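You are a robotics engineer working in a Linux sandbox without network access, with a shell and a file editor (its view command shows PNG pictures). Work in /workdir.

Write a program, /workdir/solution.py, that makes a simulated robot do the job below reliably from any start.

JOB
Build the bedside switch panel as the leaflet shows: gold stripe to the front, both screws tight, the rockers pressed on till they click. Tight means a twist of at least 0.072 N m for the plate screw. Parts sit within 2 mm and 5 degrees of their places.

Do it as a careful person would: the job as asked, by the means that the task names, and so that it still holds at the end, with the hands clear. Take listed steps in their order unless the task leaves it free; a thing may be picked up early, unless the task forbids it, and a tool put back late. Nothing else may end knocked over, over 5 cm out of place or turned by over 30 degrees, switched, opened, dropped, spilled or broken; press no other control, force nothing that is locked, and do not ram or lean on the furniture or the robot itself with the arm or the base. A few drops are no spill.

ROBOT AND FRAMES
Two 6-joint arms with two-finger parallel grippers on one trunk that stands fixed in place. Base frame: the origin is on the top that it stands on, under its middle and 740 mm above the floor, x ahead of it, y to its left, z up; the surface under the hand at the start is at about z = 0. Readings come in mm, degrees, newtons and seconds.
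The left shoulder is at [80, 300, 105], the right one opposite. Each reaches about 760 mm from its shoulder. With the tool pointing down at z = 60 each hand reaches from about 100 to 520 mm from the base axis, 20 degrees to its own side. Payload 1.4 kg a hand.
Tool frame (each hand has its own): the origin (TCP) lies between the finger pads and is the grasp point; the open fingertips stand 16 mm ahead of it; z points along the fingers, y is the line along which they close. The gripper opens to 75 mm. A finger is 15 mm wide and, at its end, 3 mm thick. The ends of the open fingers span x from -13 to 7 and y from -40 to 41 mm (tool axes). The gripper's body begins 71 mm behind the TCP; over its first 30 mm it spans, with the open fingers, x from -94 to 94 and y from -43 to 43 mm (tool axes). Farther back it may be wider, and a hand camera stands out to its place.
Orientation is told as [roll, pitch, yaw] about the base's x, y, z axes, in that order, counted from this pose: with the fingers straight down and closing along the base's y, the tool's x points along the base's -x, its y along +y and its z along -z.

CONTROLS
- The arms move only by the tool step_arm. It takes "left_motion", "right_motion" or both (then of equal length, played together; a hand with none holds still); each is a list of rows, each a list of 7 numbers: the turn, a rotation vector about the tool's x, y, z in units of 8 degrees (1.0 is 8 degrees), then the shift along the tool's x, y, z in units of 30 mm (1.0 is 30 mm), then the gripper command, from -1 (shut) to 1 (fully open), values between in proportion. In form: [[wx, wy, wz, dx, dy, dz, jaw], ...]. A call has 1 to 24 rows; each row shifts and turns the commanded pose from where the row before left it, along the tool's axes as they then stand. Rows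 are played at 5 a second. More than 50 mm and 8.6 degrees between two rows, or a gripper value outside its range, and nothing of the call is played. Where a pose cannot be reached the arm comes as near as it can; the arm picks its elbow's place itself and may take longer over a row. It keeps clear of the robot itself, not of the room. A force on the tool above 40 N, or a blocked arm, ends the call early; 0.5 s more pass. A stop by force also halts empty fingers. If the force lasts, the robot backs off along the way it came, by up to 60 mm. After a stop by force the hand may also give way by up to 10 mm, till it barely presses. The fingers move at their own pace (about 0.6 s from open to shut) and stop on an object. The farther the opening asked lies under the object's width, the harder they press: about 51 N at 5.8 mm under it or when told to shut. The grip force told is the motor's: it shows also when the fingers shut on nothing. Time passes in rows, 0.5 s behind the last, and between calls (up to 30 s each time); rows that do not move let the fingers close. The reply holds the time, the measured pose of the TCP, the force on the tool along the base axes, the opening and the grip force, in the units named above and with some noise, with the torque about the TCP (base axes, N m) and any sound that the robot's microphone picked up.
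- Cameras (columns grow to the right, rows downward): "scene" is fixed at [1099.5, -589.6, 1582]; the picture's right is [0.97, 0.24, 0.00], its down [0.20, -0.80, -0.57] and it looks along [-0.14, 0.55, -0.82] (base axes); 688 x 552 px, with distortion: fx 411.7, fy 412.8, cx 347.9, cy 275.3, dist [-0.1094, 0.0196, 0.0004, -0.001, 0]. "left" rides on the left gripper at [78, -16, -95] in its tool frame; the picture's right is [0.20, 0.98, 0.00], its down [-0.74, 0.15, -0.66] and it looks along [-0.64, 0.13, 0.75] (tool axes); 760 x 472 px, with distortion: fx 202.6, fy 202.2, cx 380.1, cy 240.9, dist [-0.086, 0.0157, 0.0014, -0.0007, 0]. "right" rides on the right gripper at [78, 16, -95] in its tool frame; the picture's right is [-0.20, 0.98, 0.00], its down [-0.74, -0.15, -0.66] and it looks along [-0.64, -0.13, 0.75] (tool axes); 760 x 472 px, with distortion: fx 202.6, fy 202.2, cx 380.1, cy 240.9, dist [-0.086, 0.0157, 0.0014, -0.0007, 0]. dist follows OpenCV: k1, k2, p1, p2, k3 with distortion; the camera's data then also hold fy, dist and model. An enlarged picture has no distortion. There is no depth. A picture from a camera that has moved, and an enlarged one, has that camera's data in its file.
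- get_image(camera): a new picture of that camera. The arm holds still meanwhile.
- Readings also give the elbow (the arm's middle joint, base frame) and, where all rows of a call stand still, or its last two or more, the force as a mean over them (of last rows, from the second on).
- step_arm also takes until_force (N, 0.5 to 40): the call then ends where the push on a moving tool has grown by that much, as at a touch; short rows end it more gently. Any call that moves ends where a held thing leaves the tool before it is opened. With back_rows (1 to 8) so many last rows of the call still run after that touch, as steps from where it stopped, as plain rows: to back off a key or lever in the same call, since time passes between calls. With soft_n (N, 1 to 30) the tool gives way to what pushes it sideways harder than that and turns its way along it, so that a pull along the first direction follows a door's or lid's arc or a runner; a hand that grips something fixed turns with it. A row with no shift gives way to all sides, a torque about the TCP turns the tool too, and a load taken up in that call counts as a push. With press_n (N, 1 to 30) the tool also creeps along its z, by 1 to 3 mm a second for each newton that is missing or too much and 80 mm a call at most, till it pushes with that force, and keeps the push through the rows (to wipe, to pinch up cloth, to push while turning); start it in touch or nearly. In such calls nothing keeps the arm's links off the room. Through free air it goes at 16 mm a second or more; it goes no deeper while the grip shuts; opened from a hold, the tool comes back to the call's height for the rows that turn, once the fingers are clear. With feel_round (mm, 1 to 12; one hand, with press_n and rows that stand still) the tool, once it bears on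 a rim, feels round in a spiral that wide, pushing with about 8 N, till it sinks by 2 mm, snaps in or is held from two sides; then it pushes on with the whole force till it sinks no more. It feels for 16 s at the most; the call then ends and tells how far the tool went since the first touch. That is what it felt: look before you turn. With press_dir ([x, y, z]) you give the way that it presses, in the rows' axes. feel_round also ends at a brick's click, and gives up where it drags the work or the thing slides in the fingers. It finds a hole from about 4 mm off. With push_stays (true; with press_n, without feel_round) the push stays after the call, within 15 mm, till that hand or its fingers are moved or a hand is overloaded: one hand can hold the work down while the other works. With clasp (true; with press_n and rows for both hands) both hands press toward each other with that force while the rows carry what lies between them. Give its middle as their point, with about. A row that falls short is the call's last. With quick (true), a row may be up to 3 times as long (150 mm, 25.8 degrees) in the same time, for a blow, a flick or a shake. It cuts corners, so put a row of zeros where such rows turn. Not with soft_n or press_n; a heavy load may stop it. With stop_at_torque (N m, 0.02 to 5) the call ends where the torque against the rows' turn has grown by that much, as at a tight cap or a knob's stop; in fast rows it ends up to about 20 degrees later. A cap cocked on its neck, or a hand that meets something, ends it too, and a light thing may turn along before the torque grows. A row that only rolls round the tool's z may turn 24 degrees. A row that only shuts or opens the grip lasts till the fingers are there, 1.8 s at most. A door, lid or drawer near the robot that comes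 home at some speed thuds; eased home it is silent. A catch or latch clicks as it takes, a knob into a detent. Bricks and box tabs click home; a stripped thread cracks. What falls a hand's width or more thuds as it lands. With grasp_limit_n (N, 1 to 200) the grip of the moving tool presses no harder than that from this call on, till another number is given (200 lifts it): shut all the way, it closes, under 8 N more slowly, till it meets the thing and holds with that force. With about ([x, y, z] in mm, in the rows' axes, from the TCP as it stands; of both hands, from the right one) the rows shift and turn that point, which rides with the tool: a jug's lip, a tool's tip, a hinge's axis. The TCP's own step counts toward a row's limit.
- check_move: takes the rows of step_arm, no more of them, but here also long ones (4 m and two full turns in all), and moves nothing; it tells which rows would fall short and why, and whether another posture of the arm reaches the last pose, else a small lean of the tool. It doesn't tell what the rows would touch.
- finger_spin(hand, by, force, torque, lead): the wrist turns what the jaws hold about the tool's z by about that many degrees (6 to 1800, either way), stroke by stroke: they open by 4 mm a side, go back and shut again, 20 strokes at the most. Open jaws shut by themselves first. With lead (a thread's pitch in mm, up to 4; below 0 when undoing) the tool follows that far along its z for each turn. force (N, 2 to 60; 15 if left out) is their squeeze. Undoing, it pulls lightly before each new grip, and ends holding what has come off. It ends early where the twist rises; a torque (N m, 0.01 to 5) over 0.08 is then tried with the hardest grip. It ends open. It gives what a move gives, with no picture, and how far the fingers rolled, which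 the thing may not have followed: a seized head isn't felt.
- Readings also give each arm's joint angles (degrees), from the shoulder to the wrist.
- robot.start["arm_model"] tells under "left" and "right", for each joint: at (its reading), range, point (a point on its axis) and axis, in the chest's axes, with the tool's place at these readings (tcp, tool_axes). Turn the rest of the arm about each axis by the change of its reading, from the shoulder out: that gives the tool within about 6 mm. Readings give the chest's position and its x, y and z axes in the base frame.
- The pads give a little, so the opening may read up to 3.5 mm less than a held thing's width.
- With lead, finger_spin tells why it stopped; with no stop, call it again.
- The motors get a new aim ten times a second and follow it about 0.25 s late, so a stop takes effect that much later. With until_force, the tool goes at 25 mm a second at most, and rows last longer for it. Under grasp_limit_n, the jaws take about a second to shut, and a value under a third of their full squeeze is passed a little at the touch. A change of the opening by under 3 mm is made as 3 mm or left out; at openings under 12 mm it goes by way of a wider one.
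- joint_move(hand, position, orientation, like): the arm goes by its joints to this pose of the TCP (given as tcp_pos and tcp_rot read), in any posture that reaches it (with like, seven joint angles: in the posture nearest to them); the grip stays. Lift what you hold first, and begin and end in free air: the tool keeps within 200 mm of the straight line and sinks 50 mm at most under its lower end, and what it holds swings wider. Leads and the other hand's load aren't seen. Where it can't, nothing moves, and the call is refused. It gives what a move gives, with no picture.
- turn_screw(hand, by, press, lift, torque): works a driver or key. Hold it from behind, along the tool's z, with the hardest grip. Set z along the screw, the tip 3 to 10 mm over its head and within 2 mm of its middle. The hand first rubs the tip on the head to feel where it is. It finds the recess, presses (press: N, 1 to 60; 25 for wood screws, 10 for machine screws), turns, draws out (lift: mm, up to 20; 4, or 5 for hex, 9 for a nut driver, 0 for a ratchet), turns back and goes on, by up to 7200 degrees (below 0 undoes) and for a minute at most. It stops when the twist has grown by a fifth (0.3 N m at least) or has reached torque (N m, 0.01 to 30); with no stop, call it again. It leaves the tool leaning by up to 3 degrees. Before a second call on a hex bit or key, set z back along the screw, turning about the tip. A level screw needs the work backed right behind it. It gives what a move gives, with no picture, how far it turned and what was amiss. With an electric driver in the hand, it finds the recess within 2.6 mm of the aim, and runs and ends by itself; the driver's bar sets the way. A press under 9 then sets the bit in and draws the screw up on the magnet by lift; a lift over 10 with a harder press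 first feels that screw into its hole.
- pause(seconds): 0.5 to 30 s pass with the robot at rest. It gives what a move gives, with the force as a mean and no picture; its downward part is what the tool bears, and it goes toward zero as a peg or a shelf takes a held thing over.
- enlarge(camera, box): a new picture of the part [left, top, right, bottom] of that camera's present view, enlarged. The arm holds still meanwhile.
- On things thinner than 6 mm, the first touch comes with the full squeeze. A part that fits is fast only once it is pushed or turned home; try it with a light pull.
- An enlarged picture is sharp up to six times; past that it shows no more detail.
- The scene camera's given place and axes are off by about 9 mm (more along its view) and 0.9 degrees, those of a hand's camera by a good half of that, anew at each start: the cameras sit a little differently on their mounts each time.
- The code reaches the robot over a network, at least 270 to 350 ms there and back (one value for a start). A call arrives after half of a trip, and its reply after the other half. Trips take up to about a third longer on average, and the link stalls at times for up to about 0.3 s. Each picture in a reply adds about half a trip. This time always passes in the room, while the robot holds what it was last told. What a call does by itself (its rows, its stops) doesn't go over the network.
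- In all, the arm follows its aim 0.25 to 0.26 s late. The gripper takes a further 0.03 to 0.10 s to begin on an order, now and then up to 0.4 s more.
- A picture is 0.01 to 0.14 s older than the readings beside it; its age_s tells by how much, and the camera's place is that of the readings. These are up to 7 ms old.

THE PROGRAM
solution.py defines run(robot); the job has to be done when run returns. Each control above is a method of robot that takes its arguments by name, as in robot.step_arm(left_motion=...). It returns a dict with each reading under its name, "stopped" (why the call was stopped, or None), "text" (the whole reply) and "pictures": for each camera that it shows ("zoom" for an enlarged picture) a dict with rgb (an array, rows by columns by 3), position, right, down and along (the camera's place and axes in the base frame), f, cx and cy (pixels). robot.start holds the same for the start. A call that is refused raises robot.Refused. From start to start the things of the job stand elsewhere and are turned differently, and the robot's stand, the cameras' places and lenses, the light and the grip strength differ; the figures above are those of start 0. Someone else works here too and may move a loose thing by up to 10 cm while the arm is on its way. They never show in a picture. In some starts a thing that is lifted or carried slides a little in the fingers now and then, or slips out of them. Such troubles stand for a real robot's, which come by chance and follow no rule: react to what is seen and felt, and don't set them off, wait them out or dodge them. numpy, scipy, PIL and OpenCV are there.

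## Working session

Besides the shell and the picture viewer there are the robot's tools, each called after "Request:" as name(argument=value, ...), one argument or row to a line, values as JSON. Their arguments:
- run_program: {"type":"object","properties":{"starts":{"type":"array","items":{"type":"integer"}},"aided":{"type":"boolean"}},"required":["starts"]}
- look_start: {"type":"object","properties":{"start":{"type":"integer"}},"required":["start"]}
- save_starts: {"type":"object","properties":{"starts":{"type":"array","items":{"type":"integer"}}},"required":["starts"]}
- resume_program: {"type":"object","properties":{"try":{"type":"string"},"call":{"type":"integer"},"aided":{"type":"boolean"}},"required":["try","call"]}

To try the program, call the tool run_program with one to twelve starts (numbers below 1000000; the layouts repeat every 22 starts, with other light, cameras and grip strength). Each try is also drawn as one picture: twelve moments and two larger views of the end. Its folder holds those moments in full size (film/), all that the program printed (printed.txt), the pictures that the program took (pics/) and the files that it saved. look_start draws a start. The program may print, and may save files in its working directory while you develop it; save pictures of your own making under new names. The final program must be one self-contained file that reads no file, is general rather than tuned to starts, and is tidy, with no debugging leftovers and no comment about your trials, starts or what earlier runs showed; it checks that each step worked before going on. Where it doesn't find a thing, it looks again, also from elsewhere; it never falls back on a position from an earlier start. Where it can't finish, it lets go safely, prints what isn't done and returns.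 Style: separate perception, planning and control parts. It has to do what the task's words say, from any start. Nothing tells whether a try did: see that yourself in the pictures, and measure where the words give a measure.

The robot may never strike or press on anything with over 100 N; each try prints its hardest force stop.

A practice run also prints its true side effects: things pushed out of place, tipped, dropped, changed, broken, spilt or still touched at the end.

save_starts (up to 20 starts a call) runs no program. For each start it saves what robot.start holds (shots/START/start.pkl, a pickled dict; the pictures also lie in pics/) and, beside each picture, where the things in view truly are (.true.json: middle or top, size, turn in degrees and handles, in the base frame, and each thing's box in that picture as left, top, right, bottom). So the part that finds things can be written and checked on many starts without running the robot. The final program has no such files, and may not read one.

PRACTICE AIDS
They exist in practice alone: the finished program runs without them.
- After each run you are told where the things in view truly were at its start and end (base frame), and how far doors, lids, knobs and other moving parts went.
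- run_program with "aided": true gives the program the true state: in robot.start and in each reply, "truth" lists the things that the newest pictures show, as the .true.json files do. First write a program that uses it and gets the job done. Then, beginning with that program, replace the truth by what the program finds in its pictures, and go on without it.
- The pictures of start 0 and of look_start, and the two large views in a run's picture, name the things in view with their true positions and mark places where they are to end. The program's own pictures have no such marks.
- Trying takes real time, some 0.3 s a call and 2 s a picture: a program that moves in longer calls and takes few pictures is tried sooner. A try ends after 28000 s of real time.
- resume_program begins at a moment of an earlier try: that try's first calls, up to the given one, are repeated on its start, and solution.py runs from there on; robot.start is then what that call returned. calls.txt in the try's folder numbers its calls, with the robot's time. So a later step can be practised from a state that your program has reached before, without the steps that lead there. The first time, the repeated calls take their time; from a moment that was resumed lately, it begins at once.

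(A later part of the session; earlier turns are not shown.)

```bash
cd /workdir && cat src/build.py src/job.py
```

```text
# ======================================================================================
# Control: taking the parts up and fitting them
# ======================================================================================


class Builder(Surveyor):
    """Fits every part but the screws."""

    NUDGES, PRESSES = (4, 8), (7, 11, 15, 18, 21, 24, 27, 30, 34, 38, 43, 48)

    def __init__(self, robot):
        super().__init__(robot)
        self.failed = []

    @staticmethod
    def close_up(arm, kind, *points):
        return arm.look(None if kind in (GRID, COVER) else np.vstack(points))

    def sight(self, arm, thing):
        """Where a loose thing lies as the arm's camera sees it from here."""
        kind = thing.kind
        for shift in (5, 12):
            shot = self.close_up(arm, kind, apply(thing.pose, kind.corners_out(shift + 2, shift + 2, 2)))
            fit = spot(arm.calibration, shot, kind.shape, thing.pose, shift, shift)
            self.robot.note('sight', kind=kind.name, guess=thing.pose, fit=fit.pose, support=fit.support, amount=fit.amount, camera=shot.camera, tool=arm.tool, width=arm.width) #dev
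            if fit.support > 0.28 + shift / 200 and fit.amount > 25:
                break
        else:
            raise Trouble(f"the {kind.name} is not where it was")
        seen = inv(shot.camera) @ fit.pose
        if thing.pose[2, 3] in (0, TRAY_FLOOR, BATTENS):
            arm.survey.add(object(), thing.pose[2, 3], shot, fit)
            arm.survey.adjust()
        T = arm.aim(shot).camera @ seen
        thing.pose = level_pose(T, thing.pose[2, 3])
        return level_pose(T, T[2, 3])

    def in_hand(self, arm, thing, held, shot, shift, margin):
        """The held thing's pose in the tool's frame; a new fit has to beat the known one by `margin`."""
        shape, tool = thing.kind.shape, shot.camera @ inv(arm.calibration.lens)
        best = refine(shape, tool @ held, shot.pictures, PINNED)
        for reach, lead in ((shift, margin), (7, 0.08)):
            fit = spot_held(shot, shape, tool, held, reach)
            best = fit if fit.support > best.support + lead and fit.amount > 20 else best
            if best.support > 0.5:
                break
        self.robot.note('held', kind=thing.kind.name, guess=tool @ held, fit=best.pose, support=best.support, amount=best.amount, camera=shot.camera, tool=tool, width=arm.width) #dev
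        if best.support < 0.27 or not arm.holding:
            raise Trouble(f"the {thing.kind.name} is not in the hand")
        held = inv(tool) @ best.pose
        arm.carry(thing.kind, held)
        return held

    def pick(self, arm, thing, grip):
        """Take a thing up and return its pose in the tool's frame."""
        kind, rise = thing.kind, 0.0
        self.use(arm).opening = Handling(self.scene, arm, thing).opening(grip, thing.pose) or min(grip.width + 7, 75)
        arm.travel(arm.over(thing.pose @ grip.pose, 30), self.scene.obstacles())
        for attempt in range(3):
            T = self.sight(arm, thing)
            arm.land(shifted(T @ grip.pose, rise * Z), arm.over(T @ grip.pose, 12), TIP, (2.0, 1.0))
            opening = arm.opening
            arm.fingers(0)
            if abs(arm.width - grip.width + 1.5) < 3.5:
                break
            self.robot.note('misgrip', width=arm.width, wanted=grip.width) #dev
            rise += 1.5 * (arm.width > grip.width)
            arm.release(max(opening, arm.width + 6))
        else:
            raise Trouble(f"the {kind.name} was not gripped")
        held = grip.squared(inv(arm.tool) @ T)
        arm.take(thing)
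        arm.glide(arm.over(arm.tool, 35), 12)
        return self.in_hand(arm, thing, held, self.close_up(arm, kind, apply(arm.tool @ held, kind.corners_out(5, 5, 3))), 3.0, -1)

    def set_down(self, arm, thing, held, T):
        arm.travel(arm.over(T @ inv(held), 25), self.scene.obstacles(thing))
        held = self.in_hand(arm, thing, held, arm.look(apply(arm.tool @ held, thing.kind.corners_out(5, 5, 3))), 1.0, 0.05)
        arm.glide(shifted(T @ inv(held), -1.5 * Z), 8)
        thing.pose = level_pose(arm.tool @ held, T[2, 3])
        arm.release(arm.width + 13)

    def empty_hand(self, arm):
        """Put what the hand holds back where it was taken from, or lower it where it is, and lift the fingers clear."""
        if arm.holding:
            thing, origin, _ = arm.taken
            self.scene.give = Scene.GIVES[-1]
            obstacles = self.scene.obstacles(thing)
            try:
                arm.glide(arm.over(arm.tool, 25))
                arm.travel(arm.over(origin, 25), obstacles)
                arm.glide(origin, 8)
            except Trouble:
                for _ in range(5):
                    arm.glide(shifted(arm.tool, -max(arm.clearance(arm.tool, obstacles, arm.width), 0) * Z))
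        arm.release(max(arm.width + 10, 16))

    def aim_at(self, arm, thing, held, seat, box, shift):
        """From over the seat: the box's pose as the camera sees it, and the thing's pose in the hand."""
        kind = thing.kind
        mouth = kind.corners_out(14, 10, 0) * (1, 1, 0) + kind.entry * Z
        shot = self.close_up(arm, kind, apply(box @ seat, mouth), apply(arm.tool @ held, kind.corners))
        held = self.in_hand(arm, thing, held, shot, 1.0, 0.05)
        shape = Shape().add(self.scene.assembly_shape(), inv(seat))
        fit = spot(arm.calibration, shot, shape, box @ seat, shift, 1.0, [(kind.shape, arm.tool @ held)])
        self.robot.note('seat', kind=kind.name, guess=box @ seat, fit=fit.pose, support=fit.support, amount=fit.amount, camera=shot.camera, tool=arm.tool, width=arm.width, held=held, seat=seat, inside=[(t.kind.name, t.seat) for t in self.scene.things if t.seat is not None]) #dev
        if fit.support < 0.34:
            raise Trouble("the box is not where it was")
        return fit.pose @ inv(seat), held

    def insert(self, arm, placing, held):
        """Lower a held thing into its seat, one corner first; returns the box's pose as the arm sees it."""
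        thing, kind, seat, box = placing.thing, placing.thing.kind, placing.seat, self.scene.box

        def over(height, side=np.zeros(3)):
            return shifted(box @ seat @ kind.dipped(side @ seat[:3, :3]) @ inv(held), height * Z)

        def offset():
            return apply(inv(box), (arm.tool @ held)[:3, 3]) - seat[:3, 3]

        first = np.array([-1.0, 1.0, 0]) * (kind.plug is not None)
        arm.travel(arm.over(over(kind.entry, first), 18), self.scene.obstacles(thing))
        box, held = self.aim_at(arm, thing, held, seat, box, 6)
        for attempt in range(8):
            side = first * (1, (-1) ** (attempt // 2), 0)
            arm.land(over(kind.entry + 4, side), arm.over(over(kind.entry + 4, side), 10), held[:3, 3], (1.5, 2.0))
            box, held = self.aim_at(arm, thing, held, seat, box, 1.5)
            short, point, snaps = Handling(self.scene, arm, thing).short(seat @ inv(held), arm.width), held[:3, 3], arm.snaps
            log = [offset()] #dev
            arm.glide(over(kind.entry - 2, side), 4)
            log.append(offset()) #dev
            if side.any():
                way = box[:3, :3] @ (side * ((-1.6, -2.0, 0) if kind.hollow else (2.5, 3.2, 0)))
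                arm.bear([-2 * Z, -3 * Z, -Z], point)
                arm.bear([0.6 * way - 2 * Z, way - 2 * Z, way - 2 * Z, way - 4 * Z, 0.6 * way - 4 * Z, 0.2 * way - 3 * Z], point)
            log.append(offset()) #dev
            arm.glide(over(short - 1), 3, (-2 * Z, point))
            log.append(offset()) #dev
            if offset()[2] > short + 1.5:
                arm.bear([-4 * Z, -6 * Z, -6 * Z, -3 * Z], point)
            arm.bear([-Z, 0 * Z], point)
            log.append(offset()) #dev
            limit = 2.9 if kind is ROCKER else max(short + 2.5, kind.entry - min(4.5, 0.6 * kind.entry))
            if kind is ROCKER and offset()[2] < limit:
                self.press(arm, point, self.PRESSES, snaps)
                log.append(offset()) #dev
            self.robot.note('insert', kind=kind.name, log=np.array(log), short=short) #dev
            if offset()[2] < limit + 5 * (arm.snaps > snaps):
                return box
        raise Trouble(f"the {kind.name} does not go in")

    def press(self, arm, point, forces, snaps):
        """Press down with a point of the tool, harder and harder, till more snaps than these have been heard."""
        borne = 0
        for force in forces:
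            if arm.snaps > snaps:
                break
            borne = force * arm.bear([(1.5 - force) * Z] + [-force * Z] * 3, point)
            if not borne:
                break
        self.robot.note('press', force=borne, snapped=arm.snaps > snaps, read=arm.force) #dev
        if borne:
            arm.bear([-borne * share * Z for share in (0.6, 0.3, 0.1, 0)], point)

    def poke(self, arm, placing, T, snaps):
        """Press on the middle of a thing that stands at T, with shut fingers."""
        kind, R = placing.thing.kind, (T @ placing.grip.pose)[:3, :3]
        heights = SHUT_FINGERS @ R[2]
        point = SHUT_FINGERS[heights < heights.min() + 0.5].mean(0)
        touch = pose(apply(T, kind.high[2] * Z) - R @ point, R)
        arm.glide(arm.over(touch, 14))
        arm.fingers(0)
        arm.land(shifted(touch, 3 * Z), arm.over(touch, 12), point, (1.5, 1.5))
        arm.glide(shifted(touch, -2 * Z), 3)
        self.press(arm, point, self.PRESSES if kind is ROCKER else self.NUDGES, snaps)
        arm.glide(arm.over(touch, 20))
        arm.fingers(placing.grip.width + 8)
        arm.glide(arm.over(T @ placing.grip.pose, 30))

    def inspect(self, arm, thing, seat):
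        """A fitted thing's pose in its seat's frame, and the seat's pose as the arm sees it."""
        kind, rest = thing.kind, Shape().add(self.scene.assembly_shape(thing), inv(thing.seat))
        for attempt in range(3):
            region = apply(seat, kind.corners_out(14, 10, 2))
            if attempt:
                self.face(arm, region, (150, 190, 240), skip=10 * (attempt - 1))
            shot = self.close_up(arm, kind, region)
            fit, frame = spot_seated(arm.calibration, shot, kind.shape, rest, seat)
            self.robot.note('check', kind=kind.name, guess=frame, fit=frame @ fit.pose, support=fit.support, amount=fit.amount, camera=shot.camera, tool=arm.tool, width=arm.width) #dev
            if fit.support > 0.36 - 0.04 * attempt and fit.amount > 20:
                self.scene.box = level_pose(frame @ inv(thing.seat), 0)
                return fit.pose, frame
        self.scene.things.remove(thing)
        raise Trouble(f"the {kind.name} is not to be seen in its place")

    def settled(self, arm, placing, seat, snaps):
        """Whether a thing that was let go is home, if need be after a press; if not, it counts as loose again."""
        thing = placing.thing
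        for attempt in range(3):
            seen, seat = self.inspect(arm, thing, seat)
            if arm.snaps > snaps if thing.kind is ROCKER else seen[2, 3] < 1.8 + 0.3 * attempt:
                return True
            if thing.kind in (GRID, COVER) or attempt == 2:
                break
            self.poke(arm, placing, seat @ seen, snaps)
        thing.pose, thing.seat = level_pose(seat @ seen, (seat @ seen)[2, 3]), None
        return False

    def fetch(self, arm, kind, seat):
        """Choose a thing of this kind and take it up as its seat needs; returns the placing and the thing's pose in the hand."""
        for thing in self.scene.loose(kind):
            if not thing.front_known:
                thing.pose, thing.front_known = self.turned_right(arm, kind, thing.pose), True
        placing = best_placing(self.scene, arm, kind, seat, self.failed)
        if placing is None:
            raise Trouble(f"no {kind.name} is found within reach")
        self.robot.note('choice', kind=kind.name, cost=placing.cost, grip=(placing.grip.turn, placing.grip.lean, placing.grip.centre, placing.short), first=placing.first and (placing.first.turn, placing.first.lean), staging=placing.staging, give=self.scene.give) #dev
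        if placing.first:
            self.set_down(arm, placing.thing, self.pick(arm, placing.thing, placing.first), placing.staging)
        return placing, self.pick(arm, placing.thing, placing.grip)

    def fit_part(self, arm, kind, seat):
        placing, held = self.fetch(arm, kind, seat)
        self.failed.append(placing.grip)
        for attempt in range(3):
            if attempt:
                held = self.pick(arm, placing.thing, placing.grip)
            snaps = arm.snaps
            box = self.insert(arm, placing, held)
            placing.thing.seat = placing.seat
            arm.release(placing.grip.width + (4 if placing.short else 8))
            if self.settled(arm, placing, box @ placing.seat, snaps):
                self.failed.clear()
                return
        raise Trouble(f"the {kind.name} does not go home")


# ======================================================================================
# The job
# ======================================================================================

# Stations for the box: its yaw and its gaps to two of the yard's fences, each with the play allowed.
BESIDE_RIGHT = (0, 5), {1: (7, 6), 2: (14, 10)}
BESIDE_LEFT = (0, 5), {0: (12, 9), 2: (20, 14)}
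CROSSWISE = (90, 5), {2: (26, 12), 1: (30, 15)}
NEAR_LEFT = (-2, 6.5), {0: (15, 12), 2: (32, 22)}

# The leaflet's steps: the kind of part, which of its seats, the arm and the station.
STEPS = [(TERMINAL, 0, "right", BESIDE_RIGHT), (GRID, 0, "right", BESIDE_RIGHT),
         *((SWITCH, slot, "left", BESIDE_LEFT) for slot in range(5)),
         (JACK, 0, "left", BESIDE_LEFT), (SOCKET, 0, "left", BESIDE_LEFT), (COVER, 0, "right", CROSSWISE),
         (SCREW, 1, "left", CROSSWISE), (SCREW, 0, "left", NEAR_LEFT),
         *((ROCKER, slot, "left", NEAR_LEFT) for slot in range(4, -1, -1))]


class Job(Finisher):
    """Takes the steps in their order, and looks at the table afresh where one fails."""

    ATTEMPTS = 6
    ELBOW_ROOM = {"right": 24, "left": -18}  # the y at which the leaflet is out of that arm's way

    def __init__(self, robot):
        super().__init__(robot)
        self.todo, self.station, self.worker = list(STEPS), None, None

    def attempt(self, kind, seat, arm, station, again):
        for side in self.arms:
            if side.leant or side is arm and (again or not self.complete(arm, [kind])):
                self.look_round(side)
        if again or station is not self.station:
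            self.see_box(arm if again else self.active, 10, 4)
        in_the_way = (self.leaflets[arm.side][1, 3] - self.ELBOW_ROOM[arm.side]) * arm.kinematics.sign > 11
        if in_the_way and (arm is not self.worker or again == 2):
            if self.station not in (None, station) and not self.scene.holds(COVER):
                self.drag(Station(self.yard, *station))
            self.slide_leaflet(arm, self.ELBOW_ROOM[arm.side])
        self.move_box(station, 2.2 if station is self.station and not again else max(1 - 0.15 * again, 0.6))
        self.station, self.worker = station, arm
        if self.active is not arm:
            self.see_box(self.use(arm), 10, 4)
        if kind is SCREW:
            self.fit_screw(arm, seat)
        else:
            self.fit_part(arm, kind, seat)

    def take_step(self, kind, index, side, station):
        for again in range(self.ATTEMPTS):
            try:
                self.attempt(kind, kind.seats[index], getattr(self, side), station, again)
                print(f"{kind.name[:2]}{self.robot.n}", end=" ") #dev
                return
            except (*MISHAPS, self.robot.Refused) as trouble:
                where(trouble) #dev
                print(self.robot.n, end=" ") #dev
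                print(f"{kind.name}: {trouble}")
                self.empty_hand(self.active)
        raise Trouble(f"the {kind.name} could not be fitted")

    def work(self):
        self.get_bearings()
        while self.todo:
            self.take_step(*self.todo[0])
            self.todo.pop(0)

    def put_leaflet_back(self):
        for attempt in range(3):
            if self.homes and np.linalg.norm((self.leaflets["left"] - self.homes["left"])[:2, 3]) > 24:
                self.slide_leaflet(self.left, self.homes["left"][1, 3])

    def stand_back(self):
        if self.active is not None:
            self.empty_hand(self.active)
            self.park(self.active)


def run(robot):
    robot = Rec(robot) #dev
    job = Job(robot)
    for part in (job.work, job.put_leaflet_back, job.stand_back):
        try:
            part()
        except (*MISHAPS, robot.Refused) as trouble:
            where(trouble) #dev
            print(f"Stopped: {trouble}.")
    left = [f"{kind.name} {index + 1}" if len(kind.seats) > 1 else kind.name for kind, index, _, _ in job.todo]
    print(f"Not done: {', '.join(left)}." if left else "The panel is built.")
```

```bash
cd /workdir && cat src/screw.py src/parts.py
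```

```text
# ======================================================================================
# Control: the screws
# ======================================================================================


class Finisher(Builder):
    """Runs the screws in with the fingers."""

    THREAD, PITCH = SHANK - (COVER_TOP - LEDGE), 0.8
    TIGHT, TOO_TIGHT = 0.072, 0.17

    def __init__(self, robot):
        super().__init__(robot)
        self.turns, self.twists = 0.0, []

    def sight_screw(self, arm, block, hole):
        """Where the tip of the screw in this hole of the block is, as the arm's camera sees it from here."""
        shape = Shape().add(BLOCK.shape)
        for at in self.scene.racked:
            shape.add(SCREW.shape, pose(at))
        for shift in (5, 12):
            shot = arm.look(apply(block.pose, np.vstack([BLOCK.corners_out(shift, shift + 2, 0), BLOCK.corners + 17 * Z])))
            fit = spot(arm.calibration, shot, shape, block.pose, shift, shift)
            self.robot.note('sight', kind=BLOCK.name, guess=block.pose, fit=fit.pose, support=fit.support, amount=fit.amount, camera=shot.camera, tool=arm.tool, width=arm.width) #dev
            if fit.support > 0.28 + shift / 200:
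                break
        else:
            raise Trouble("the screws' block is not where it was")
        block.pose = level_pose(fit.pose, block.pose[2, 3])
        own = refine(SCREW.shape, pose(apply(fit.pose, hole)), shot.pictures, [0.5, 0.5] + [0.05] * 4, [(BLOCK.shape, fit.pose)], reach=1)
        self.robot.note('sight', kind=SCREW.name, guess=pose(apply(fit.pose, hole)), fit=own.pose, support=own.support, amount=own.amount, camera=shot.camera, tool=arm.tool, width=arm.width) #dev
        return own.pose[:3, 3]

    def screw_in_hand(self, arm, held, shot):
        tool = shot.camera @ inv(arm.calibration.lens)
        fit = spot_held_screw(shot, tool, held)
        self.robot.note('held', kind=SCREW.name, guess=tool @ held, fit=fit.pose, support=fit.support, amount=fit.amount, camera=shot.camera, tool=tool, width=arm.width) #dev
        if not arm.holding:
            raise Trouble("the screw is not in the hand")
        return inv(tool) @ fit.pose if fit.support > 0.3 else held

    def take_screw(self, arm, grip):
        """Draw a screw out of its block and return its pose in the tool's frame."""
        scene, deeper, opening = self.scene, shifted(grip.pose, -2.5 * Z), 22
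        if not scene.loose(BLOCK) or not scene.racked:
            raise Trouble("no screw is found")
        block, hole = scene.loose(BLOCK)[0], scene.racked[0]
        tip, obstacles = apply(block.pose, hole), scene.obstacles(hole)

        def room(yaw):
            poses = [flat_pose(*(tip + h * Z), yaw) @ deeper for h in (6, 30)]
            return min(min(arm.margin(T) - 4, arm.clearance(T, obstacles, opening), 9) for T in poses)

        yaw = max(range(-180, 180, 10), key=lambda yaw: room(yaw) - abs(yaw) / 100)
        self.robot.note('screwpick', yaw=yaw, room=room(yaw)) #dev
        self.use(arm).opening = opening
        arm.travel(shifted(flat_pose(*tip, yaw) @ deeper, 28 * Z), scene.obstacles())
        T = flat_pose(*self.sight_screw(arm, block, hole), yaw)
        arm.land(T @ deeper, shifted(T @ deeper, 12 * Z), TIP, (1.2, 1.0))
        if not self.grip_head(arm):
            scene.racked = scene.racked[::-1] if len(scene.racked) > 1 else [other for other in BLOCK_HOLES if other is not hole]
            raise Trouble("the screw was not gripped")
        held = inv(arm.tool) @ T
        held[1, 3] = 0
        arm.take(hole)
        arm.carry(SCREW, held)
        arm.glide(shifted(arm.tool, 30 * Z), 8)
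        return self.screw_in_hand(arm, held, arm.look(apply(arm.tool @ held, SCREW.corners_out(8, 8, 4))))

    @staticmethod
    def grip_head(arm):
        arm.fingers(0)
        return abs(arm.width - 2 * HEAD + 0.8) < 2.0

    def see_hole(self, arm, seat, hole, shift, held=None):
        """A picture of the cover round a screw's seat, and that seat's pose in it; `hole` is the pose expected."""
        near = apply(hole, [(-np.sign(seat[0, 3]) * x, y, SHANK) for x in (-18, 32) for y in both(44)])
        others = [] if held is None else [(SCREW.shape, arm.tool @ held)]
        shape = Shape().add(self.scene.assembly_shape(only=COVER), inv(seat))
        for reach in (shift, 12):
            shot = arm.look(np.vstack([near] + [apply(T, SCREW.corners) for _, T in others]))
            fit = spot(arm.calibration, shot, shape, hole, reach, reach / 4 + 0.5, others)
            self.robot.note('seat', kind=SCREW.name, guess=hole, fit=fit.pose, support=fit.support, amount=fit.amount, camera=shot.camera, tool=arm.tool, width=arm.width, held=held, seat=seat, inside=[(COVER.name, COVER.seats[0])]) #dev
            if fit.support > 0.45:
                return shot, fit.pose
        raise Trouble("the cover is not where it was")

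    def start_screw(self, arm, seat, spin, held):
        """Lower a held screw through the cover and the grid onto its thread; returns the seat's pose as the arm sees it."""
        def over(height):
            return flat_pose(*(hole[:3, 3] + height * Z), spin.first) @ inv(held)

        def height():
            return (arm.tool @ held)[2, 3] - hole[2, 3]

        for attempt in range(3):
            hole = self.scene.box @ seat
            arm.travel(arm.over(over(SHANK), 16), self.scene.obstacles(arm.taken[0]))
            try:
                hole = self.see_hole(arm, seat, hole, 5, held)[1]
                break
            except Trouble:
                self.see_box(arm, 15, 6)
        for attempt in range(20):
            arm.land(over(SHANK + 3), over(SHANK + 11), held[:3, 3], (0.9, 1.2))
            shot, hole = self.see_hole(arm, seat, hole, 1.5, held)
            held = self.screw_in_hand(arm, held, shot)
            log = [(arm.tool @ held)[:3, 3] - hole[:3, 3]] #dev
            arm.glide(over(SHANK - 4), 3)
            log.append((arm.tool @ held)[:3, 3] - hole[:3, 3]) #dev
            if height() > SHANK - 2.2:
                # The tip rests on the cover, which shows how far along the line of sight it truly is.
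                shot, hole = self.see_hole(arm, seat, hole, 1.5, held)
                ray = (arm.tool @ held)[:3, 3] - shot.camera[:3, 3]
                slide = 0.7 * np.clip(SHANK - height(), -2, 2) * ray / ray[2]
                held = self.screw_in_hand(arm, inv(arm.tool) @ shifted(arm.tool @ held, slide), shot)
                log += [slide, (arm.tool @ held)[:3, 3] - hole[:3, 3]] #dev
                self.robot.note('insert', kind=SCREW.name, log=np.array(log), short=-1) #dev
                continue
            for force in (0, 1.0, 1.8):
                if force:
                    arm.bear([(force * np.cos(a), force * np.sin(a), -2.5) for a in np.radians(range(0, 721, 45))] + [-2 * Z], held[:3, 3])
                arm.glide(over(self.THREAD - 3), 3)
                log.append((arm.tool @ held)[:3, 3] - hole[:3, 3]) #dev
                if height() < self.THREAD + 2.2:
                    self.robot.note('insert', kind=SCREW.name, log=np.array(log), short=0) #dev
                    return hole
            self.robot.note('insert', kind=SCREW.name, log=np.array(log), short=-2) #dev
        raise Trouble("the screw does not find its hole")

    def screw_height(self, arm, seat, hole):
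        """How far a screw's head stands above the cover, and its seat's pose as the arm sees it."""
        shot, hole = self.see_hole(arm, seat, hole, 1.5)
        fit = locate(SCREW.shape, pose(hole[:3, 3] + 4 * Z), shot.pictures, lattice(x=(0.5, 0.5), y=(0.5, 0.5), z=(6, 0.5)), 0.5,
                     [0.4, 0.4, 5, 0.05, 0.05, 0.05], [(COVER.shape, hole @ inv(seat) @ COVER.seats[0])])
        self.robot.note('check', kind=SCREW.name, guess=pose(hole[:3, 3]), fit=fit.pose, support=fit.support, amount=fit.amount, camera=shot.camera, tool=arm.tool, width=arm.width) #dev
        return fit.pose[2, 3] - hole[2, 3], hole

    @staticmethod
    def sweep(arm, spin, point, angles, push=0.0, **options):
        path = [arm.joints(spin.tool(point, turned)) for turned in np.linspace(*angles, 15)[1:]]
        return arm.drive(path, 38, [arm.bias(-push * Z, TIP, q) for q in path], **options)

    def stroke(self, arm, spin, point):
        """Grip a screw's head, turn it, note the wrist's twist, open and go back; returns the turns made."""
        if arm.opening:
            miss = arm.miss(spin.tool(point), TIP)[:3]
            if np.hypot(*miss[:2]) > 2 or abs(miss[2]) > 1.2:
                arm.land(spin.tool(point), spin.tool(point + 7 * Z), TIP, (1.5, 1.0))
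            if not self.grip_head(arm):
                self.robot.note('misgrip', width=arm.width) #dev
                arm.release(spin.OPEN, 12)
                return 0.0
        done = self.sweep(arm, spin, point, (0, spin.sweep), 2.5, stop_at_torque=self.TOO_TIGHT)
        angle = wrap(spin.first - yaw_of(arm.tool @ inv(spin.grip.pose)) - 90) + 90
        if done:
            self.twists.append(abs(arm.lag[5]) * Arm.STIFFNESS[5])
        elif self.twists and "torque" in (arm.stopped or ""):
            self.twists.append(np.median(self.twists) + 1.2 * self.TIGHT)
        r = self.robot._last #dev
        self.robot.note('stroke', turned=angle, turns=self.turns + angle / 360, tip=(arm.tool @ inv(spin.grip.pose))[:3, 3] - point, lag=arm.lag[5], torque=r['left_torque'][2] * 100, grip=r['left_grasp_force'], width=arm.width) #dev
        arm.fingers(spin.OPEN)
        if not done:
            arm.glide(shifted(arm.tool, 12 * Z))
            arm.resume()
        self.sweep(arm, spin, point + (0.5 if done else 12) * Z, (angle, 0))
        return angle / 360

    def firm(self):
        """Whether the whole thread has been run down and the last strokes met a twist beyond that of the free ones."""
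        spare = self.turns - self.THREAD / self.PITCH
        if spare < -0.25 or not self.twists:
            return False
        rise = np.array(self.twists[-2:]) - np.median(self.twists)
        return rise.min() > self.TIGHT or rise[-1] > 1.8 * self.TIGHT or spare > 2

    def tighten(self, arm, seat, hole, spin):
        """Turn a screw till it is firm and its head is seen to be down."""
        height = max(self.THREAD - self.PITCH * self.turns, 0)
        for count in range(int(14 * 360 / spin.sweep)):
            turns = self.stroke(arm, spin, hole[:3, 3] + max(height - 2.5, 0.3) * Z)
            self.turns, height = self.turns + turns, height - self.PITCH * turns
            if count % 3 == 0 or not turns or self.firm():
                seen, hole = self.screw_height(arm, seat, hole)
                if self.firm() and seen < min(self.turns - 4.8, 3.5):
                    return
                height = np.clip(seen - 2, height, 10)
        raise Trouble("the screw does not come tight")

    def fit_screw(self, arm, seat):
        scene = self.scene
        spin = best_spinning(scene, arm, seat)
        if spin is None:
            raise Trouble("the screw's hole is out of reach")
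        self.robot.note('spin', lean=spin.grip.lean, first=spin.first, sweep=spin.sweep, give=scene.give) #dev
        if scene.seated_at(seat):
            self.use(arm).opening = spin.OPEN
            arm.travel(arm.over(spin.tool((scene.box @ seat)[:3, 3]), 25), scene.obstacles())
            hole = self.see_hole(arm, seat, scene.box @ seat, 5)[1]
        else:
            hole, screw = self.start_screw(arm, seat, spin, self.take_screw(arm, spin.grip)), Thing(SCREW, None)
            scene.racked.remove(arm.taken[0])
            scene.things.append(screw)
            screw.seat, arm.taken, arm.load, self.turns, self.twists = seat, None, NO_LOAD, 0.0, []
        self.tighten(arm, seat, hole, spin)
        arm.release(spin.OPEN, 20)


# ======================================================================================
# The things of the job (origin in the middle of the underside, front toward -y)
# ======================================================================================

BOX_SIZE, WALL, FLOOR, LEDGE = np.array([269.0, 105.0, 47.0]), 3.8, 6.0, 39.8
GRID_TOP, COVER_TOP, FLANGE, MODULE_TOP = LEDGE + 5.0, 55.0, 15.6, 26.3
SLOTS = (-87.5, -62.5, -37.5, -12.5, 12.5, 37.5, 75.0)
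SCREW_X, SCREW_LENGTH, SHANK, HEAD, BLOCK_TOP = 120.0, 25.0, 20.0, 4.2, 11.8
BLOCK_HOLES = ((-21.9, 0.0, 1.7), (21.9, 0.0, 1.7))
TRAY_HALF, TRAY_FLOOR, TRAY_RIM, BATTENS = np.array([140.0, 135.0]), 4.0, 9.0, 14.0
LEANING = pose((0, 0, 5.5), rot("x", 60))


def box_shape():
    x, y, z = BOX_SIZE / (2, 2, 1)
    s = Shape().block((-x, x), (-y, y), (0, z), fillet=0.3, corner=1.7, filled=False).cuboid((-x, x), (-y, y), (0, FLOOR))
    s.rim((WALL - x, x - WALL), (WALL - y, y - WALL), z, out=-1)
    s.rim((WALL - x, x - WALL), (WALL - y, y - WALL), FLOOR, out=0, weight=0.4)
    s.block((-29.5, 29.5), (-13.5, 13.5), (FLOOR, 10.6), corner=1.5, foot=1, filled=False)
    s.rim((-26.5, 26.5), (-10.5, 10.5), 10.6, out=-1).rim((-26.5, 26.5), (-10.5, 10.5), FLOOR, out=0)
    for k in (-1, 1):
        s.cuboid((-x, x), (k * y, k * (y - WALL)), (0, z)).cuboid((k * x, k * (x - WALL)), (-y, y), (0, z))
        s.cuboid((-29.5, 29.5), (k * 10.5, k * 13.5), (FLOOR, 10.6)).cuboid((k * 26.5, k * 29.5), (-13.5, 13.5), (FLOOR, 10.6))
        s.block(sorted((k * 104, k * (x - 2))), (-30, 30), (FLOOR, LEDGE), foot=1)
        s.circle((k * SCREW_X, 0, LEDGE), 2.7, out=-1)
        s.rod(k * 110, 19, (LEDGE + 0.5, LEDGE + 5), 3).circle((k * 110, 19, 46.7), 1.5, out=1, count=8)
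    return s


def grid_shape():
    s = Shape().block((-128, 128), (-30, 30), (0, 5), fillet=0.3, corner=2, foot=1, filled=False)
    bars = (-100, -75, -50, -25, 0, 25, 50, 100)
    for a, b in zip(bars, bars[1:]):
        s.rim((a + 1.25, b - 1.25), (-20.5, 20.5), 5, Z, -1).rim((a + 1.25, b - 1.25), (-20.5, 20.5), 0, -Z, -1)
    for a in bars[1:-1]:
        s.cuboid((a - 1.25, a + 1.25), (-20.5, 20.5), (0, 5))
    for k in (-1, 1):
        s.cuboid((-128, 128), (k * 20.5, k * 30), (0, 5)).cuboid((k * 98.75, k * 128), (-30, 30), (0, 5))
        s.circle((k * SCREW_X, 0, 5), 3.4, out=-1).circle((k * 110, 19, 5), 3.6, out=-1)
    return s


def cover_shape():
    x, y = BOX_SIZE[:2] / 2
    s = Shape().block((-x, x), (-y, y), (0, 8), fillet=0.5, corner=3, foot=1, filled=False)
    s.rim((-100.75, 100.75), (-24.25, 24.25), 8, Z, -1).rim((-100.75, 100.75), (-24.25, 24.25), 0, -Z, -1)
    s.rim((-100.3, 100.3), (-42, -38), 8, out=0)
    for k in (-1, 1):
        s.cuboid((-x, x), (k * 24.25, k * y), (0, 8)).cuboid((k * 100.75, k * x), (-y, y), (0, 8))
        s.circle((k * SCREW_X, 0, 8), 3.4, out=-1)
    return s


def terminal_shape():
    s = Shape().block((-26, 26), (-10, 10), (0, 20), fillet=0.5, foot=1)
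    for k in range(-2, 3):
        s.circle((10 * k, 0, 20.1), 2.8)
    return s


def module_shape(half):
    s = Shape().block((1.15 - half, half - 1.15), (-20.3, 20.3), (1, FLANGE), corner=0.5, foot=0.6)
    s.block((-half, half), (-28, 28), (FLANGE, FLANGE + 2), foot=1)
    return s.block((-half, half), (-23.6, 23.6), (FLANGE + 2, MODULE_TOP), fillet=1, foot=0.5)


def switch_shape():
    return module_shape(12.2).block((-5, 5), (-7.5, 7.5), (MODULE_TOP, 30.5), fillet=0.8, foot=1)


def jack_shape():
    s, mouth = module_shape(12.2), [(-6, 4.85), (6, 4.85), (6, -4.05), (3, -4.05), (3, -6.4), (-3, -6.4), (-3, -4.05), (-6, -4.05)]
    for a, b in zip(mouth, mouth[1:] + mouth[:1]):
        s.line((*a, MODULE_TOP + 0.1), (*b, MODULE_TOP + 0.1), Z)
    return s


def socket_shape():
    s = module_shape(24.7).circle((0, 0, MODULE_TOP + 0.1), 19.5, weight=0.5, count=32)
    return s.circle((-9.5, 0, MODULE_TOP + 0.1), 2.6).circle((9.5, 0, MODULE_TOP + 0.1), 2.6)


def rocker_shape():
    s = Shape().block((-11, 11), (-22, 22), (0, 11), fillet=1, foot=1)
    for k in (-1, 1):
        s.line((-10, k * 22, 5), (10, k * 22, 5), k * Y).line((k * 11, -21, 5), (k * 11, 21, 5), k * X)
    return s


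def screw_end_shape(length=5):
    return Shape().rod(0, 0, (1, length), 2.48).circle((0, 0, 0), 2.48, -Z, 1, 0.5, weight=1.5)


def screw_shape():
    s = screw_end_shape(SHANK - 1).rod(0, 0, (SHANK + 0.3, SCREW_LENGTH - 1.2), HEAD, weight=2)
    return s.circle((0, 0, SHANK), HEAD, -Z, 1).circle((0, 0, SCREW_LENGTH), HEAD, Z, 1, fillet=1.35, count=24)


def block_shape():
    s = Shape().block((-36, 36), (-11, 11), (0, BLOCK_TOP), fillet=0.6, corner=2, foot=0.4)
    for x, y, _ in BLOCK_HOLES:
        s.circle((x, y, BLOCK_TOP), 2.9, out=-1)
    return s


def driver_shape():
    """The driver upright in its holder."""
    return Shape().block((-16.5, 16.5), (-16.5, 16.5), (0, 43), fillet=0.6, corner=2).rod(0, 0, (66, 128), 12.5)


def tray_shape():
    x, y = TRAY_HALF
    s = Shape().block((-x, x), (-y, y), (0, TRAY_RIM - 1), fillet=0.5, corner=9, foot=1, filled=False)
    s.rim((5 - x, x - 5), (5 - y, y - 5), TRAY_RIM - 1, out=-1, weight=0.3, gap=8)
    for k in (-1, 1):
        s.cuboid((-x, x), (k * y, k * (y - 5)), (0, TRAY_RIM - 1)).cuboid((k * x, k * (x - 5)), (-y, y), (0, TRAY_RIM - 1))
    return s


def leaflet_shape():
    """The leaning leaflet with its two dark drawings; the origin lies under the middle of its lower edge."""
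    board = Shape().rim((-210, 210), (0, 297), 0, out=0).cuboid((-210, 210), (0, 297), (-6, 0))
    board.rim((12.8, 188.4), (10.6, 78.2), 0, out=0, weight=2).rim((36, 165.6), (29.8, 59), 0, out=0, weight=2)
    drawing = [(-164, 39.4), (-52.8, 10.6), (-36.8, 41), (-37.2, 58.2), (-146.8, 85.8), (-163.2, 56.6)]
    for a, b in zip(drawing, drawing[1:] + drawing[:1]):
        board.line((*a, 0), (*b, 0), Z, weight=2)
    return Shape().add(board, LEANING)


def hand_shape(width):
    """The gripper in its tool frame: the fingers' edges, and solids for the fingers and the body."""
    s = Shape()
    for k in (-1, 1):
        def at(x, y, z):
            return np.array([x, k * (width / 2 + y), z])
        ridge = [at(6, 3.92, 12), at(6, 8.1, -11.6), at(6, 17.84, -35)]
        for a, b in zip(ridge, ridge[1:]):
            out = unit(np.cross(b - a, X))
            s.line(a, b, X, unit(out * np.sign(out[1]) * k - 0.5 * X), 1.5)
        s.line(at(6.26, 0.6, 15.6), at(6.26, 2.0, 15.6), X, Z, weight=3)
        s.line(at(-8.6, 0.2, 13), at(-33, 1.0, -15), -k * Y, unit(np.array([-1, 0, 0.7])))
        s.line(at(4, 0.2, 15.9), at(-7.6, 0.2, 15.9), -k * Y, Z)
        levels = [[at(6, 0, z), at(6, y, z), at(x, 0, z), at(x, 2.5, z)] for x, y, z in FINGER]
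        for a, b in zip(levels, levels[1:]):
            s.solid(a + b)
    return s.cuboid((-94, 6), (-48, 48), (-101, -70))


TIP = np.array([0.0, 0.0, 15.0])
FINGER = ((-7.5, 3.0, 15.7), (-30, 8.0, -12), (-74, 28.0, -58), (-88, 26.0, -70))
```

```bash
cd /workdir && cat src/plan.py src/plan2.py
```

```text
# ======================================================================================
# Planning: clearance, grasps and paths
# ======================================================================================


class Obstacles:
    """Blocks that the arm keeps clear of, and the table."""

    def __init__(self):
        self.backs, self.halves = np.zeros((0, 4, 4)), np.zeros((0, 3))

    def add(self, T, xs, ys, zs):
        span = np.array([xs, ys, zs], float)
        self.backs = np.concatenate([self.backs, [inv(T @ pose(span.mean(1)))]])
        self.halves = np.vstack([self.halves, np.ptp(span, axis=1) / 2])
        return self

    def joined(self, other, T):
        """These blocks and the other ones, which are given in a frame at pose T."""
        union = Obstacles()
        union.backs, union.halves = np.concatenate([self.backs, other.backs @ inv(T)]), np.vstack([self.halves, other.halves])
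        return union

    def distance(self, points):
        gap = points[:, 2].copy()
        if len(self.halves):
            local = points @ self.backs[:, :3, :3].transpose(0, 2, 1) + self.backs[:, None, :3, 3]
            out = np.abs(local) - self.halves[:, None]
            gaps = np.sqrt((np.maximum(out, 0) ** 2).sum(2)) + np.minimum(out.max(2), 0)
            gap = np.minimum(gap, gaps.min(0))
        return gap


class Body:
    """An arm as a set of spheres, each with the room it should keep round it."""

    def __init__(self, kinematics):
        self.kinematics = kinematics
        finger = []
        for (x0, y0, z0), (x1, y1, z1) in zip(FINGER, FINGER[1:]):
            for t in np.linspace(0, 1, int((z0 - z1) / 7) + 1, endpoint=False):
                x, y, z = x0 + t * (x1 - x0), y0 + t * (y1 - y0), z0 + t * (z1 - z0)
                finger += [(6, 0, z), (x, 0, z), *spread((6, y, z), (x, 3, z), 14)]
        self.finger = np.array(finger)
        rail = [(x, y, -84, 15) for x in np.linspace(-80, -8, 5) for y in np.linspace(-36, 36, 5)]
        motor = [(-44, 0, z, 36) for z in (-115, -140, -166)]
        camera = [(78, -16 * kinematics.sign, -97, 20), (50, -10 * kinematics.sign, -112, 14), (20, 0, -120, 14)]
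        self.hand = np.array(rail + motor + camera, float)

    def gripper(self, width):
        """Points of the hand in the tool's frame, and the room that each needs."""
        fingers = np.vstack([(self.finger + (0, width / 2, 0)) * (1, k, 1) for k in (-1, 1)])
        return np.vstack([self.hand[:, :3], fingers]), np.r_[self.hand[:, 3] + 4, np.minimum(0.05 * (15.7 - fingers[:, 2]), 3)]

    def clearance(self, q, width, obstacles, load, pad):
        """The room to spare at these true joint angles; the hand and its load count as larger by `pad`."""
        pivots, _, tool = self.kinematics.frames(q)
        up = unit(np.cross(pivots[3] - pivots[2], np.cross(Z, pivots[3] - pivots[2])))
        links = np.vstack([np.linspace(pivots[1], pivots[2], 18), np.linspace(pivots[2] + 50 * up, pivots[3], 10),
                           np.linspace(pivots[3], pivots[4], 3)])
        points, radii = self.gripper(width)
        gaps = obstacles.distance(np.vstack([links, apply(tool, np.vstack([points, load[:, :3]]))]))
        return (gaps - np.r_[np.full(len(links), 38.5), radii + pad, load[:, 3] + pad]).min()


def row_cost(kinematics, path):
    """Running length of a joint path, in millimetres of the tool, with a degree counted as five."""
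    poses = [kinematics.forward(q) for q in path]
    steps = [twist(inv(a) @ b) for a, b in zip(poses, poses[1:])]
    costs = [max(np.linalg.norm(v[:3]), 5 * np.linalg.norm(v[3:]), 2 * np.abs(b - a).max())
             for v, a, b in zip(steps, path, path[1:])]
    return np.r_[0, np.cumsum(costs)]


def between(a, b, step=2.0):
    """Joint angles along the straight way from a to b."""
    return np.linspace(a, b, int(np.abs((b - a) * (1, 1, 1, 0.6, 0.5, 0.3)).max() / step) + 2)


def free_ways(start, goal, room, pad):
    """Series of joint angles from start to goal, the simplest first; room(q, pad) is the clearance at q.
    Away from both ends the hand keeps `pad` more of it."""
    spare = [min(room(start, 0), 4.0) - 0.5, min(room(goal, 0), 4.0) - 0.5]

    def free(way):
        for q in way[np.argsort(np.arange(len(way)) % 4, kind="stable")]:
            away = [np.abs((q - end) * (1, 1, 1, 0.6, 0.5, 0.1)).max() for end in (start, goal)]
            if room(q, np.clip(min(away) - 1, 0, pad)) < min(4.0, *(s + 0.3 * d for s, d in zip(spare, away))):
                return False
        return True

    dice, raised = np.random.default_rng(0), np.array([0, -1.0, 0, 0, 0, 0])
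    detours = [[]] + [[(start + goal) / 2 + raised * a + (0, 0, b, 0, 0, 0)] for a in (6, 12, 20, 30) for b in (0, a / 2, a)]
    detours += [[start + raised * a + (0, 0, b, 0, 0, 0), goal + raised * a + (0, 0, b, 0, 0, 0)]
                for a in (5, 10, 18, 30, 45) for b in (0, a / 2, a)]
    for i in range(40 if pad else 300):
        stops = [start + t * (goal - start) for t in sorted(dice.random(2))]
        detours.append([q + raised * 12 + dice.normal(size=6) * (6 + i / 15) for q in stops])
    for stops in detours:
        stops = [start] + [np.clip(q, Kinematics.LOW + (5, 5, 30, 5, 5, 5), Kinematics.HIGH - 5) for q in stops] + [goal]
        legs = [between(a, b) for a, b in zip(stops, stops[1:])]
        if all(room(q, 0) > 4 for q in stops[1:-1]) and all(map(free, legs)):
            yield np.vstack(legs)


def pointing(kinematics, p, lean, swing, roll):
    """Rotation of a tool near p that leans away from its arm, swings toward the middle and rolls."""
    away = p - kinematics.base
    heading = np.degrees(np.arctan2(away[1], away[0]))
    return rot("z", heading) @ rot("y", -lean) @ rot("x", -kinematics.sign * swing) @ rot("z", roll) @ DOWN


def viewpoints(calibration, frame, q, points, distances):
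    """Tool poses from which the hand's camera sees the points, the best first; q is the present posture."""
    kinematics, lens, middle = calibration.kinematics, calibration.lens, points.mean(0)
    aim = rot("x", -33)
    found = []
    for distance, height, round_, roll in itertools.product(distances, (42, 56, 70, 84), range(0, 360, 30), range(0, 360, 30)):
        R = rot("z", round_) @ rot("y", 90 + height)
        camera = pose(middle - distance * R[:, 2], R @ rot("z", roll) @ aim)
        T = camera @ inv(lens)
        if T[2, 3] > 80 and T[2, 2] < -0.5 and kinematics.margin(T) > 6:
            frame.pose = camera
            seen = frame.open_view(points).mean()
            travel = np.abs((kinematics.inverse(T)[0] - q) * (1, 1, 1, 0.7, 0.7, 0.6)).max()
            found.append((seen + height / 250 - distance / 800 - travel / 400, T))
    return [T for _, T in sorted(found, key=lambda item: -item[0])]


class Pushes:
    """Fingertip pushes square to the box's walls, and what each does to the box, in the box's frame."""

    SPIN, DRAG = 120.0, 9.0
    FEET = np.array(list(itertools.product(both(117.0), both(46.0))))
    LENGTHS = (10, 15, 21, 28, 37, 48, 60, 75, 92, 112, 135)

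    def __init__(self):
        x, y = BOX_SIZE[:2] / 2
        along = (-116, -85, -58, -35, 0, 35, 58, 85, 116)
        spots = [(s, k * y, 0, -k) for k in (-1, 1) for s in along]
        spots += [(k * x, s, -k, 0) for k in (-1, 1) for s in (-36, -18, 0, 18, 36)]
        rows = np.array([(*spot, length) for spot in spots for length in self.LENGTHS], float)
        self.point, self.normal, self.length = rows[:, 0:2], rows[:, 2:4], rows[:, 4]
        self.lever = self.point[:, 0] * self.normal[:, 1] - self.point[:, 1] * self.normal[:, 0]
        # The box stands on its corners and turns by as much as makes them rub the least.
        turns = np.linspace(-0.008, 0.008, 321)[:, None, None, None]
        rubs = (1 - turns * self.lever[:, None, None]) * self.normal[:, None] + turns * self.FEET[:, ::-1] * (-1, 1)
        work = np.linalg.norm(rubs, axis=-1).mean(-1)
        self.turn, self.share = turns.ravel()[work.argmin(0)], work.min(0)
        self.result, self.halfway = self.motion(1.0), self.motion(0.5)

    def motion(self, fraction):
        """The box's x, y and yaw after this fraction of each push."""
        turn = fraction * self.length * self.turn
        slide = fraction * self.length - turn * self.lever
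        chord = self.normal * (slide * np.sinc(turn / (2 * np.pi)))[:, None]
        return np.c_[carried(np.c_[0 * chord, np.degrees(turn / 2)], chord), np.degrees(turn)]


def carried(states, local):
    """Points (or x, y, yaw) given in the frames of box states, in the base frame; the two broadcast."""
    c, s = np.cos(np.radians(states[..., 2])), np.sin(np.radians(states[..., 2]))
    columns = [states[..., 0] + c * local[..., 0] - s * local[..., 1], states[..., 1] + s * local[..., 0] + c * local[..., 1]]
    return np.stack(columns + [states[..., 2] + local[..., 2]] if local.shape[-1] == 3 else columns, -1)


def state_of(T):
    return np.r_[T[:2, 3], yaw_of(T)]


def placed(state):
    return flat_pose(state[0], state[1], 0, state[2])


def friction(state, later):
    """Force and moment (N mm) about its middle that slide the box on toward a later state, for each newton of drag."""
    motion = np.r_[later[:2] - state[:2], Pushes.SPIN * np.radians(wrap(later[2] - state[2]))]
    fx, fy, moment = unit(motion)
    return np.array([fx, fy, 0, 0, 0, moment * Pushes.SPIN])


class Station:
    """A place for the box: along a fence of the yard, at a yaw and with gaps to two fences, each with its play."""

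    def __init__(self, yard, turn, wanted):
        self.yard, self.fences, (yaw, self.swing) = yard, list(wanted), turn
        self.gap, self.play = np.array(list(wanted.values()), float).T
        normals = yard.fences()[self.fences, :2]
        self.state = np.array([0, 0, yaw + wrap(np.degrees(np.arctan2(normals[0, 1], normals[0, 0])), 90)])
        self.state[:2] = np.linalg.solve(normals, self.gap - yard.gaps(self.state)[self.fences])

    def miss(self, states):
        """How far box states lie from here; under one is near enough."""
        off = np.abs(self.yard.gaps(states)[..., self.fences] - self.gap) / self.play
        return np.maximum(off.max(-1), np.abs(wrap(states[..., 2] - self.state[2])) / self.swing)


class Yard:
    """The free table between the leaflet and the trays, where the box is pushed about."""

    ORIGIN, CELL, CELLS = np.array([290.0, -260.0]), 15.0, (28, 35)
    TILTS = sorted(itertools.product((0, 12, 24, 36, 46), (0, 15, 30)), key=lambda tilt: np.hypot(*tilt))
    TIP_HEIGHT = 32.0

    def __init__(self, scene, arms):
        self.scene, self.arms, self.pushes = scene, arms, Pushes()
        leaflet = Scene()
        leaflet.leaflet, leaflet.give = scene.leaflet, 0
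        around = leaflet.surroundings()
        self.tilts = np.full((2, *self.CELLS, 2), np.nan)
        for (k, arm), cell in itertools.product(enumerate(arms), np.ndindex(self.CELLS)):
            p = np.r_[self.ORIGIN + np.array(cell) * self.CELL, self.TIP_HEIGHT + 15]
            if p[1] * arm.kinematics.sign > -90:
                for (lean, swing), roll in itertools.product(self.TILTS, (0, 80 * arm.kinematics.sign)):
                    T = pose(p, pointing(arm.kinematics, p, lean, swing, roll))
                    if arm.reaches(T, around, 0, rise=25, spare=3):
                        self.tilts[(k, *cell)] = T[:2, 2]
                        break

    def fences(self):
        """Lines (inward normal and offset) along the left tray, the right tray, the leaflet and the table's far edge."""
        left, right = self.scene.trays["left"], self.scene.trays["right"]
        sides = [(-left[:3, 0], apply(left, (-TRAY_HALF[0], 0, 0))), (right[:3, 0], apply(right, (TRAY_HALF[0], 0, 0))),
                 (-self.scene.leaflet[:3, 1], self.scene.leaflet[:3, 3]), (-X, 690 * X)]
        return np.array([np.r_[n[:2], n @ p] for n, p in sides])

    def gaps(self, states):
        """Room between the box and each fence."""
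        fences, yaw = self.fences(), np.radians(states[..., 2:])
        along = np.abs(np.cos(yaw) * fences[:, 0] + np.sin(yaw) * fences[:, 1])
        across = np.abs(np.cos(yaw) * fences[:, 1] - np.sin(yaw) * fences[:, 0])
        return states[..., :2] @ fences[:, :2].T - fences[:, 2] - along * BOX_SIZE[0] / 2 - across * BOX_SIZE[1] / 2

    def route(self, state, goal):
        """Box states from one to the other, about 12 mm apart, that keep off the fences."""
        way = np.r_[goal[:2] - state[:2], wrap(goal[2] - state[2])]
        t = np.linspace(0, 1, int(np.linalg.norm(way * (1, 1, 2.2)) / 12) + 3)[:, None]
        states, normals = state + t * way, self.fences()[:, :2]
        wanted = np.minimum(16, np.minimum(self.gaps(state) + 60 * t, self.gaps(goal) + 60 * (1 - t)))
        for _ in range(30):
            states[1:-1] = (states[:-2] + 6 * states[1:-1] + states[2:]) / 8
            states[:, :2] += 0.7 * np.maximum(wanted - self.gaps(states), 0) @ normals
        return states

    def hold_for(self, route, opening):
        """The arm and the grip on a wall that take the box farthest along a route, and over how many of its states."""
        around, before, best = self.scene.surroundings(), self.scene.obstacles(), (-np.inf,)
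        for arm, grip in itertools.product(self.arms, BOX.grips):
            if arm.reaches(placed(route[0]) @ grip.pose, before, opening, rise=30, spare=1):
                count = 1
                while count < len(route) and arm.reaches(placed(route[count]) @ grip.pose, around, opening, 30, spare=2):
                    count += 1
                merit = count + 3 * (count == len(route)) - grip.lean / 40 - abs(grip.centre[0]) / 100
                if count > 1 and merit > best[0]:
                    best = merit, arm, grip, count
        return best[1:]

    def workable(self, states):
        """For each state and push: whether an arm can make it, and where the box ends."""
        pushes, states = self.pushes, states[:, None]
        result = carried(states, pushes.result)
        able = np.ones((2, *result.shape[:2]), bool)
        for state, back in ((states, 8), (result, 0)):
            cell = np.round((carried(state, pushes.point - back * pushes.normal) - self.ORIGIN) / self.CELL).astype(int)
            i, j = np.moveaxis(np.clip(cell, 0, np.array(self.CELLS) - 1), -1, 0)
            able &= dot(self.tilts[:, i, j], carried(state, pushes.normal) - state[..., :2]) > -0.03
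        least = np.minimum(self.gaps(states) - 0.5, 2 + 0.06 * pushes.length[:, None])
        free = (self.gaps(result) > least).all(-1) & (self.gaps(carried(states, pushes.halfway)) > least).all(-1)
        return able.any(0) & free, result

    def plan(self, state, miss, barred=()):
        """The first push of the shortest series after which miss(states) is under one."""
        states, firsts, costs, seen = state[None], np.array([-1]), np.zeros(1), np.zeros(0, int)
        for depth in range(14):
            found = []
            for part in np.array_split(np.arange(len(states)), len(states) // 200 + 1):
                able, result = self.workable(states[part])
                if not depth:
                    able[:, list(barred)] = False
                i, push = np.nonzero(able)
                cost = costs[part][i] + (self.pushes.length[push] / 150) ** 2
                found.append((result[i, push], np.where(depth, firsts[part][i], push), cost))
            states, firsts, costs = map(np.concatenate, zip(*found))
            if not len(states):
                break
            misses = miss(states)
            if misses.min() < 0.7:
                best = np.argmin(np.where(misses < 0.7, costs + misses, np.inf))
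                return firsts[best]
            cells = np.round(np.c_[states[:, :2] / 8, states[:, 2] % 360 / 4]).astype(int) @ (1, 200, 40000)
            order = np.argsort(costs, kind="stable")
            keep = order[np.unique(cells[order], return_index=True)[1]]
            keep = keep[~np.isin(cells[keep], seen)]
            keep = keep[np.argsort(misses[keep])[:1200]]
            states, firsts, costs, seen = states[keep], firsts[keep], costs[keep], np.r_[seen, cells[keep]]
        return None

    def strokes(self, push):
        """Ways for an arm to make a push, the best first: the arm, its tool's poses and the wall's normals on the way."""
        pushes, found = self.pushes, []
        states = carried(state_of(self.scene.box), np.array([pushes.motion(t)[push] for t in np.linspace(0, 1, 7)]))
        points = carried(states, pushes.point[push])
        normals = np.c_[carried(states, pushes.normal[push]) - states[:, :2], np.zeros(7)]
        for arm, (lean, swing), roll in itertools.product(self.arms, self.TILTS, range(-100, 101, 20)):
            R = pointing(arm.kinematics, np.r_[points[3], 0], lean, swing, roll)
            finger = SHUT_FINGERS @ R.T
            rise = self.TIP_HEIGHT - finger[:, 2].min()
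            finger = finger[finger[:, 2] + rise < COVER_TOP]
            ahead = finger @ normals.T
            overhang = (ahead.max(0) - ahead[finger[:, 2] < finger[:, 2].min() + 8].max(0)).max()
            way = [pose(np.r_[p - finger[a > a.max() - 0.7].mean(0)[:2], rise], R) for p, a in zip(points, ahead.T)]
            if overhang < 0.8 and min(arm.kinematics.margin(T) for T in way[::6]) > 4:
                toward = min((normals @ R[:, 2]).min(), 0.25)
                found.append((np.hypot(lean, swing) - 100 * toward + abs(roll) / 10, arm, way, normals))
        return [item[1:] for item in sorted(found, key=lambda item: item[0])]

    def stroke_for(self, push, last):
        """The best way to make a push, after which the box will be at `last`, for which the arm has room."""
        before, around, assembly = self.scene.obstacles(), self.scene.surroundings(), self.scene.assembly()
        for arm, way, normals in self.strokes(push):
            start, later = shifted(way[0], -8 * normals[0]), around.joined(assembly, shifted(last, 5 * normals[-1]))
            if arm.reaches(start, before, 0, rise=30, spare=1) and arm.reaches(way[-1], later, 0, rise=30):
                return arm, way, normals
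        return None


SHUT_FINGERS = np.array([p for (x0, y0, z0), (x1, y1, z1) in zip(FINGER, FINGER[1:]) for k in (-1, 1)
                         for a, b in (((6, k * (y0 - 1.5), z0), (6, k * (y1 - 1.5), z1)), ((x0, k, z0), (x1, k, z1)))
                         for p in spread(a, b, 1.0)])
```

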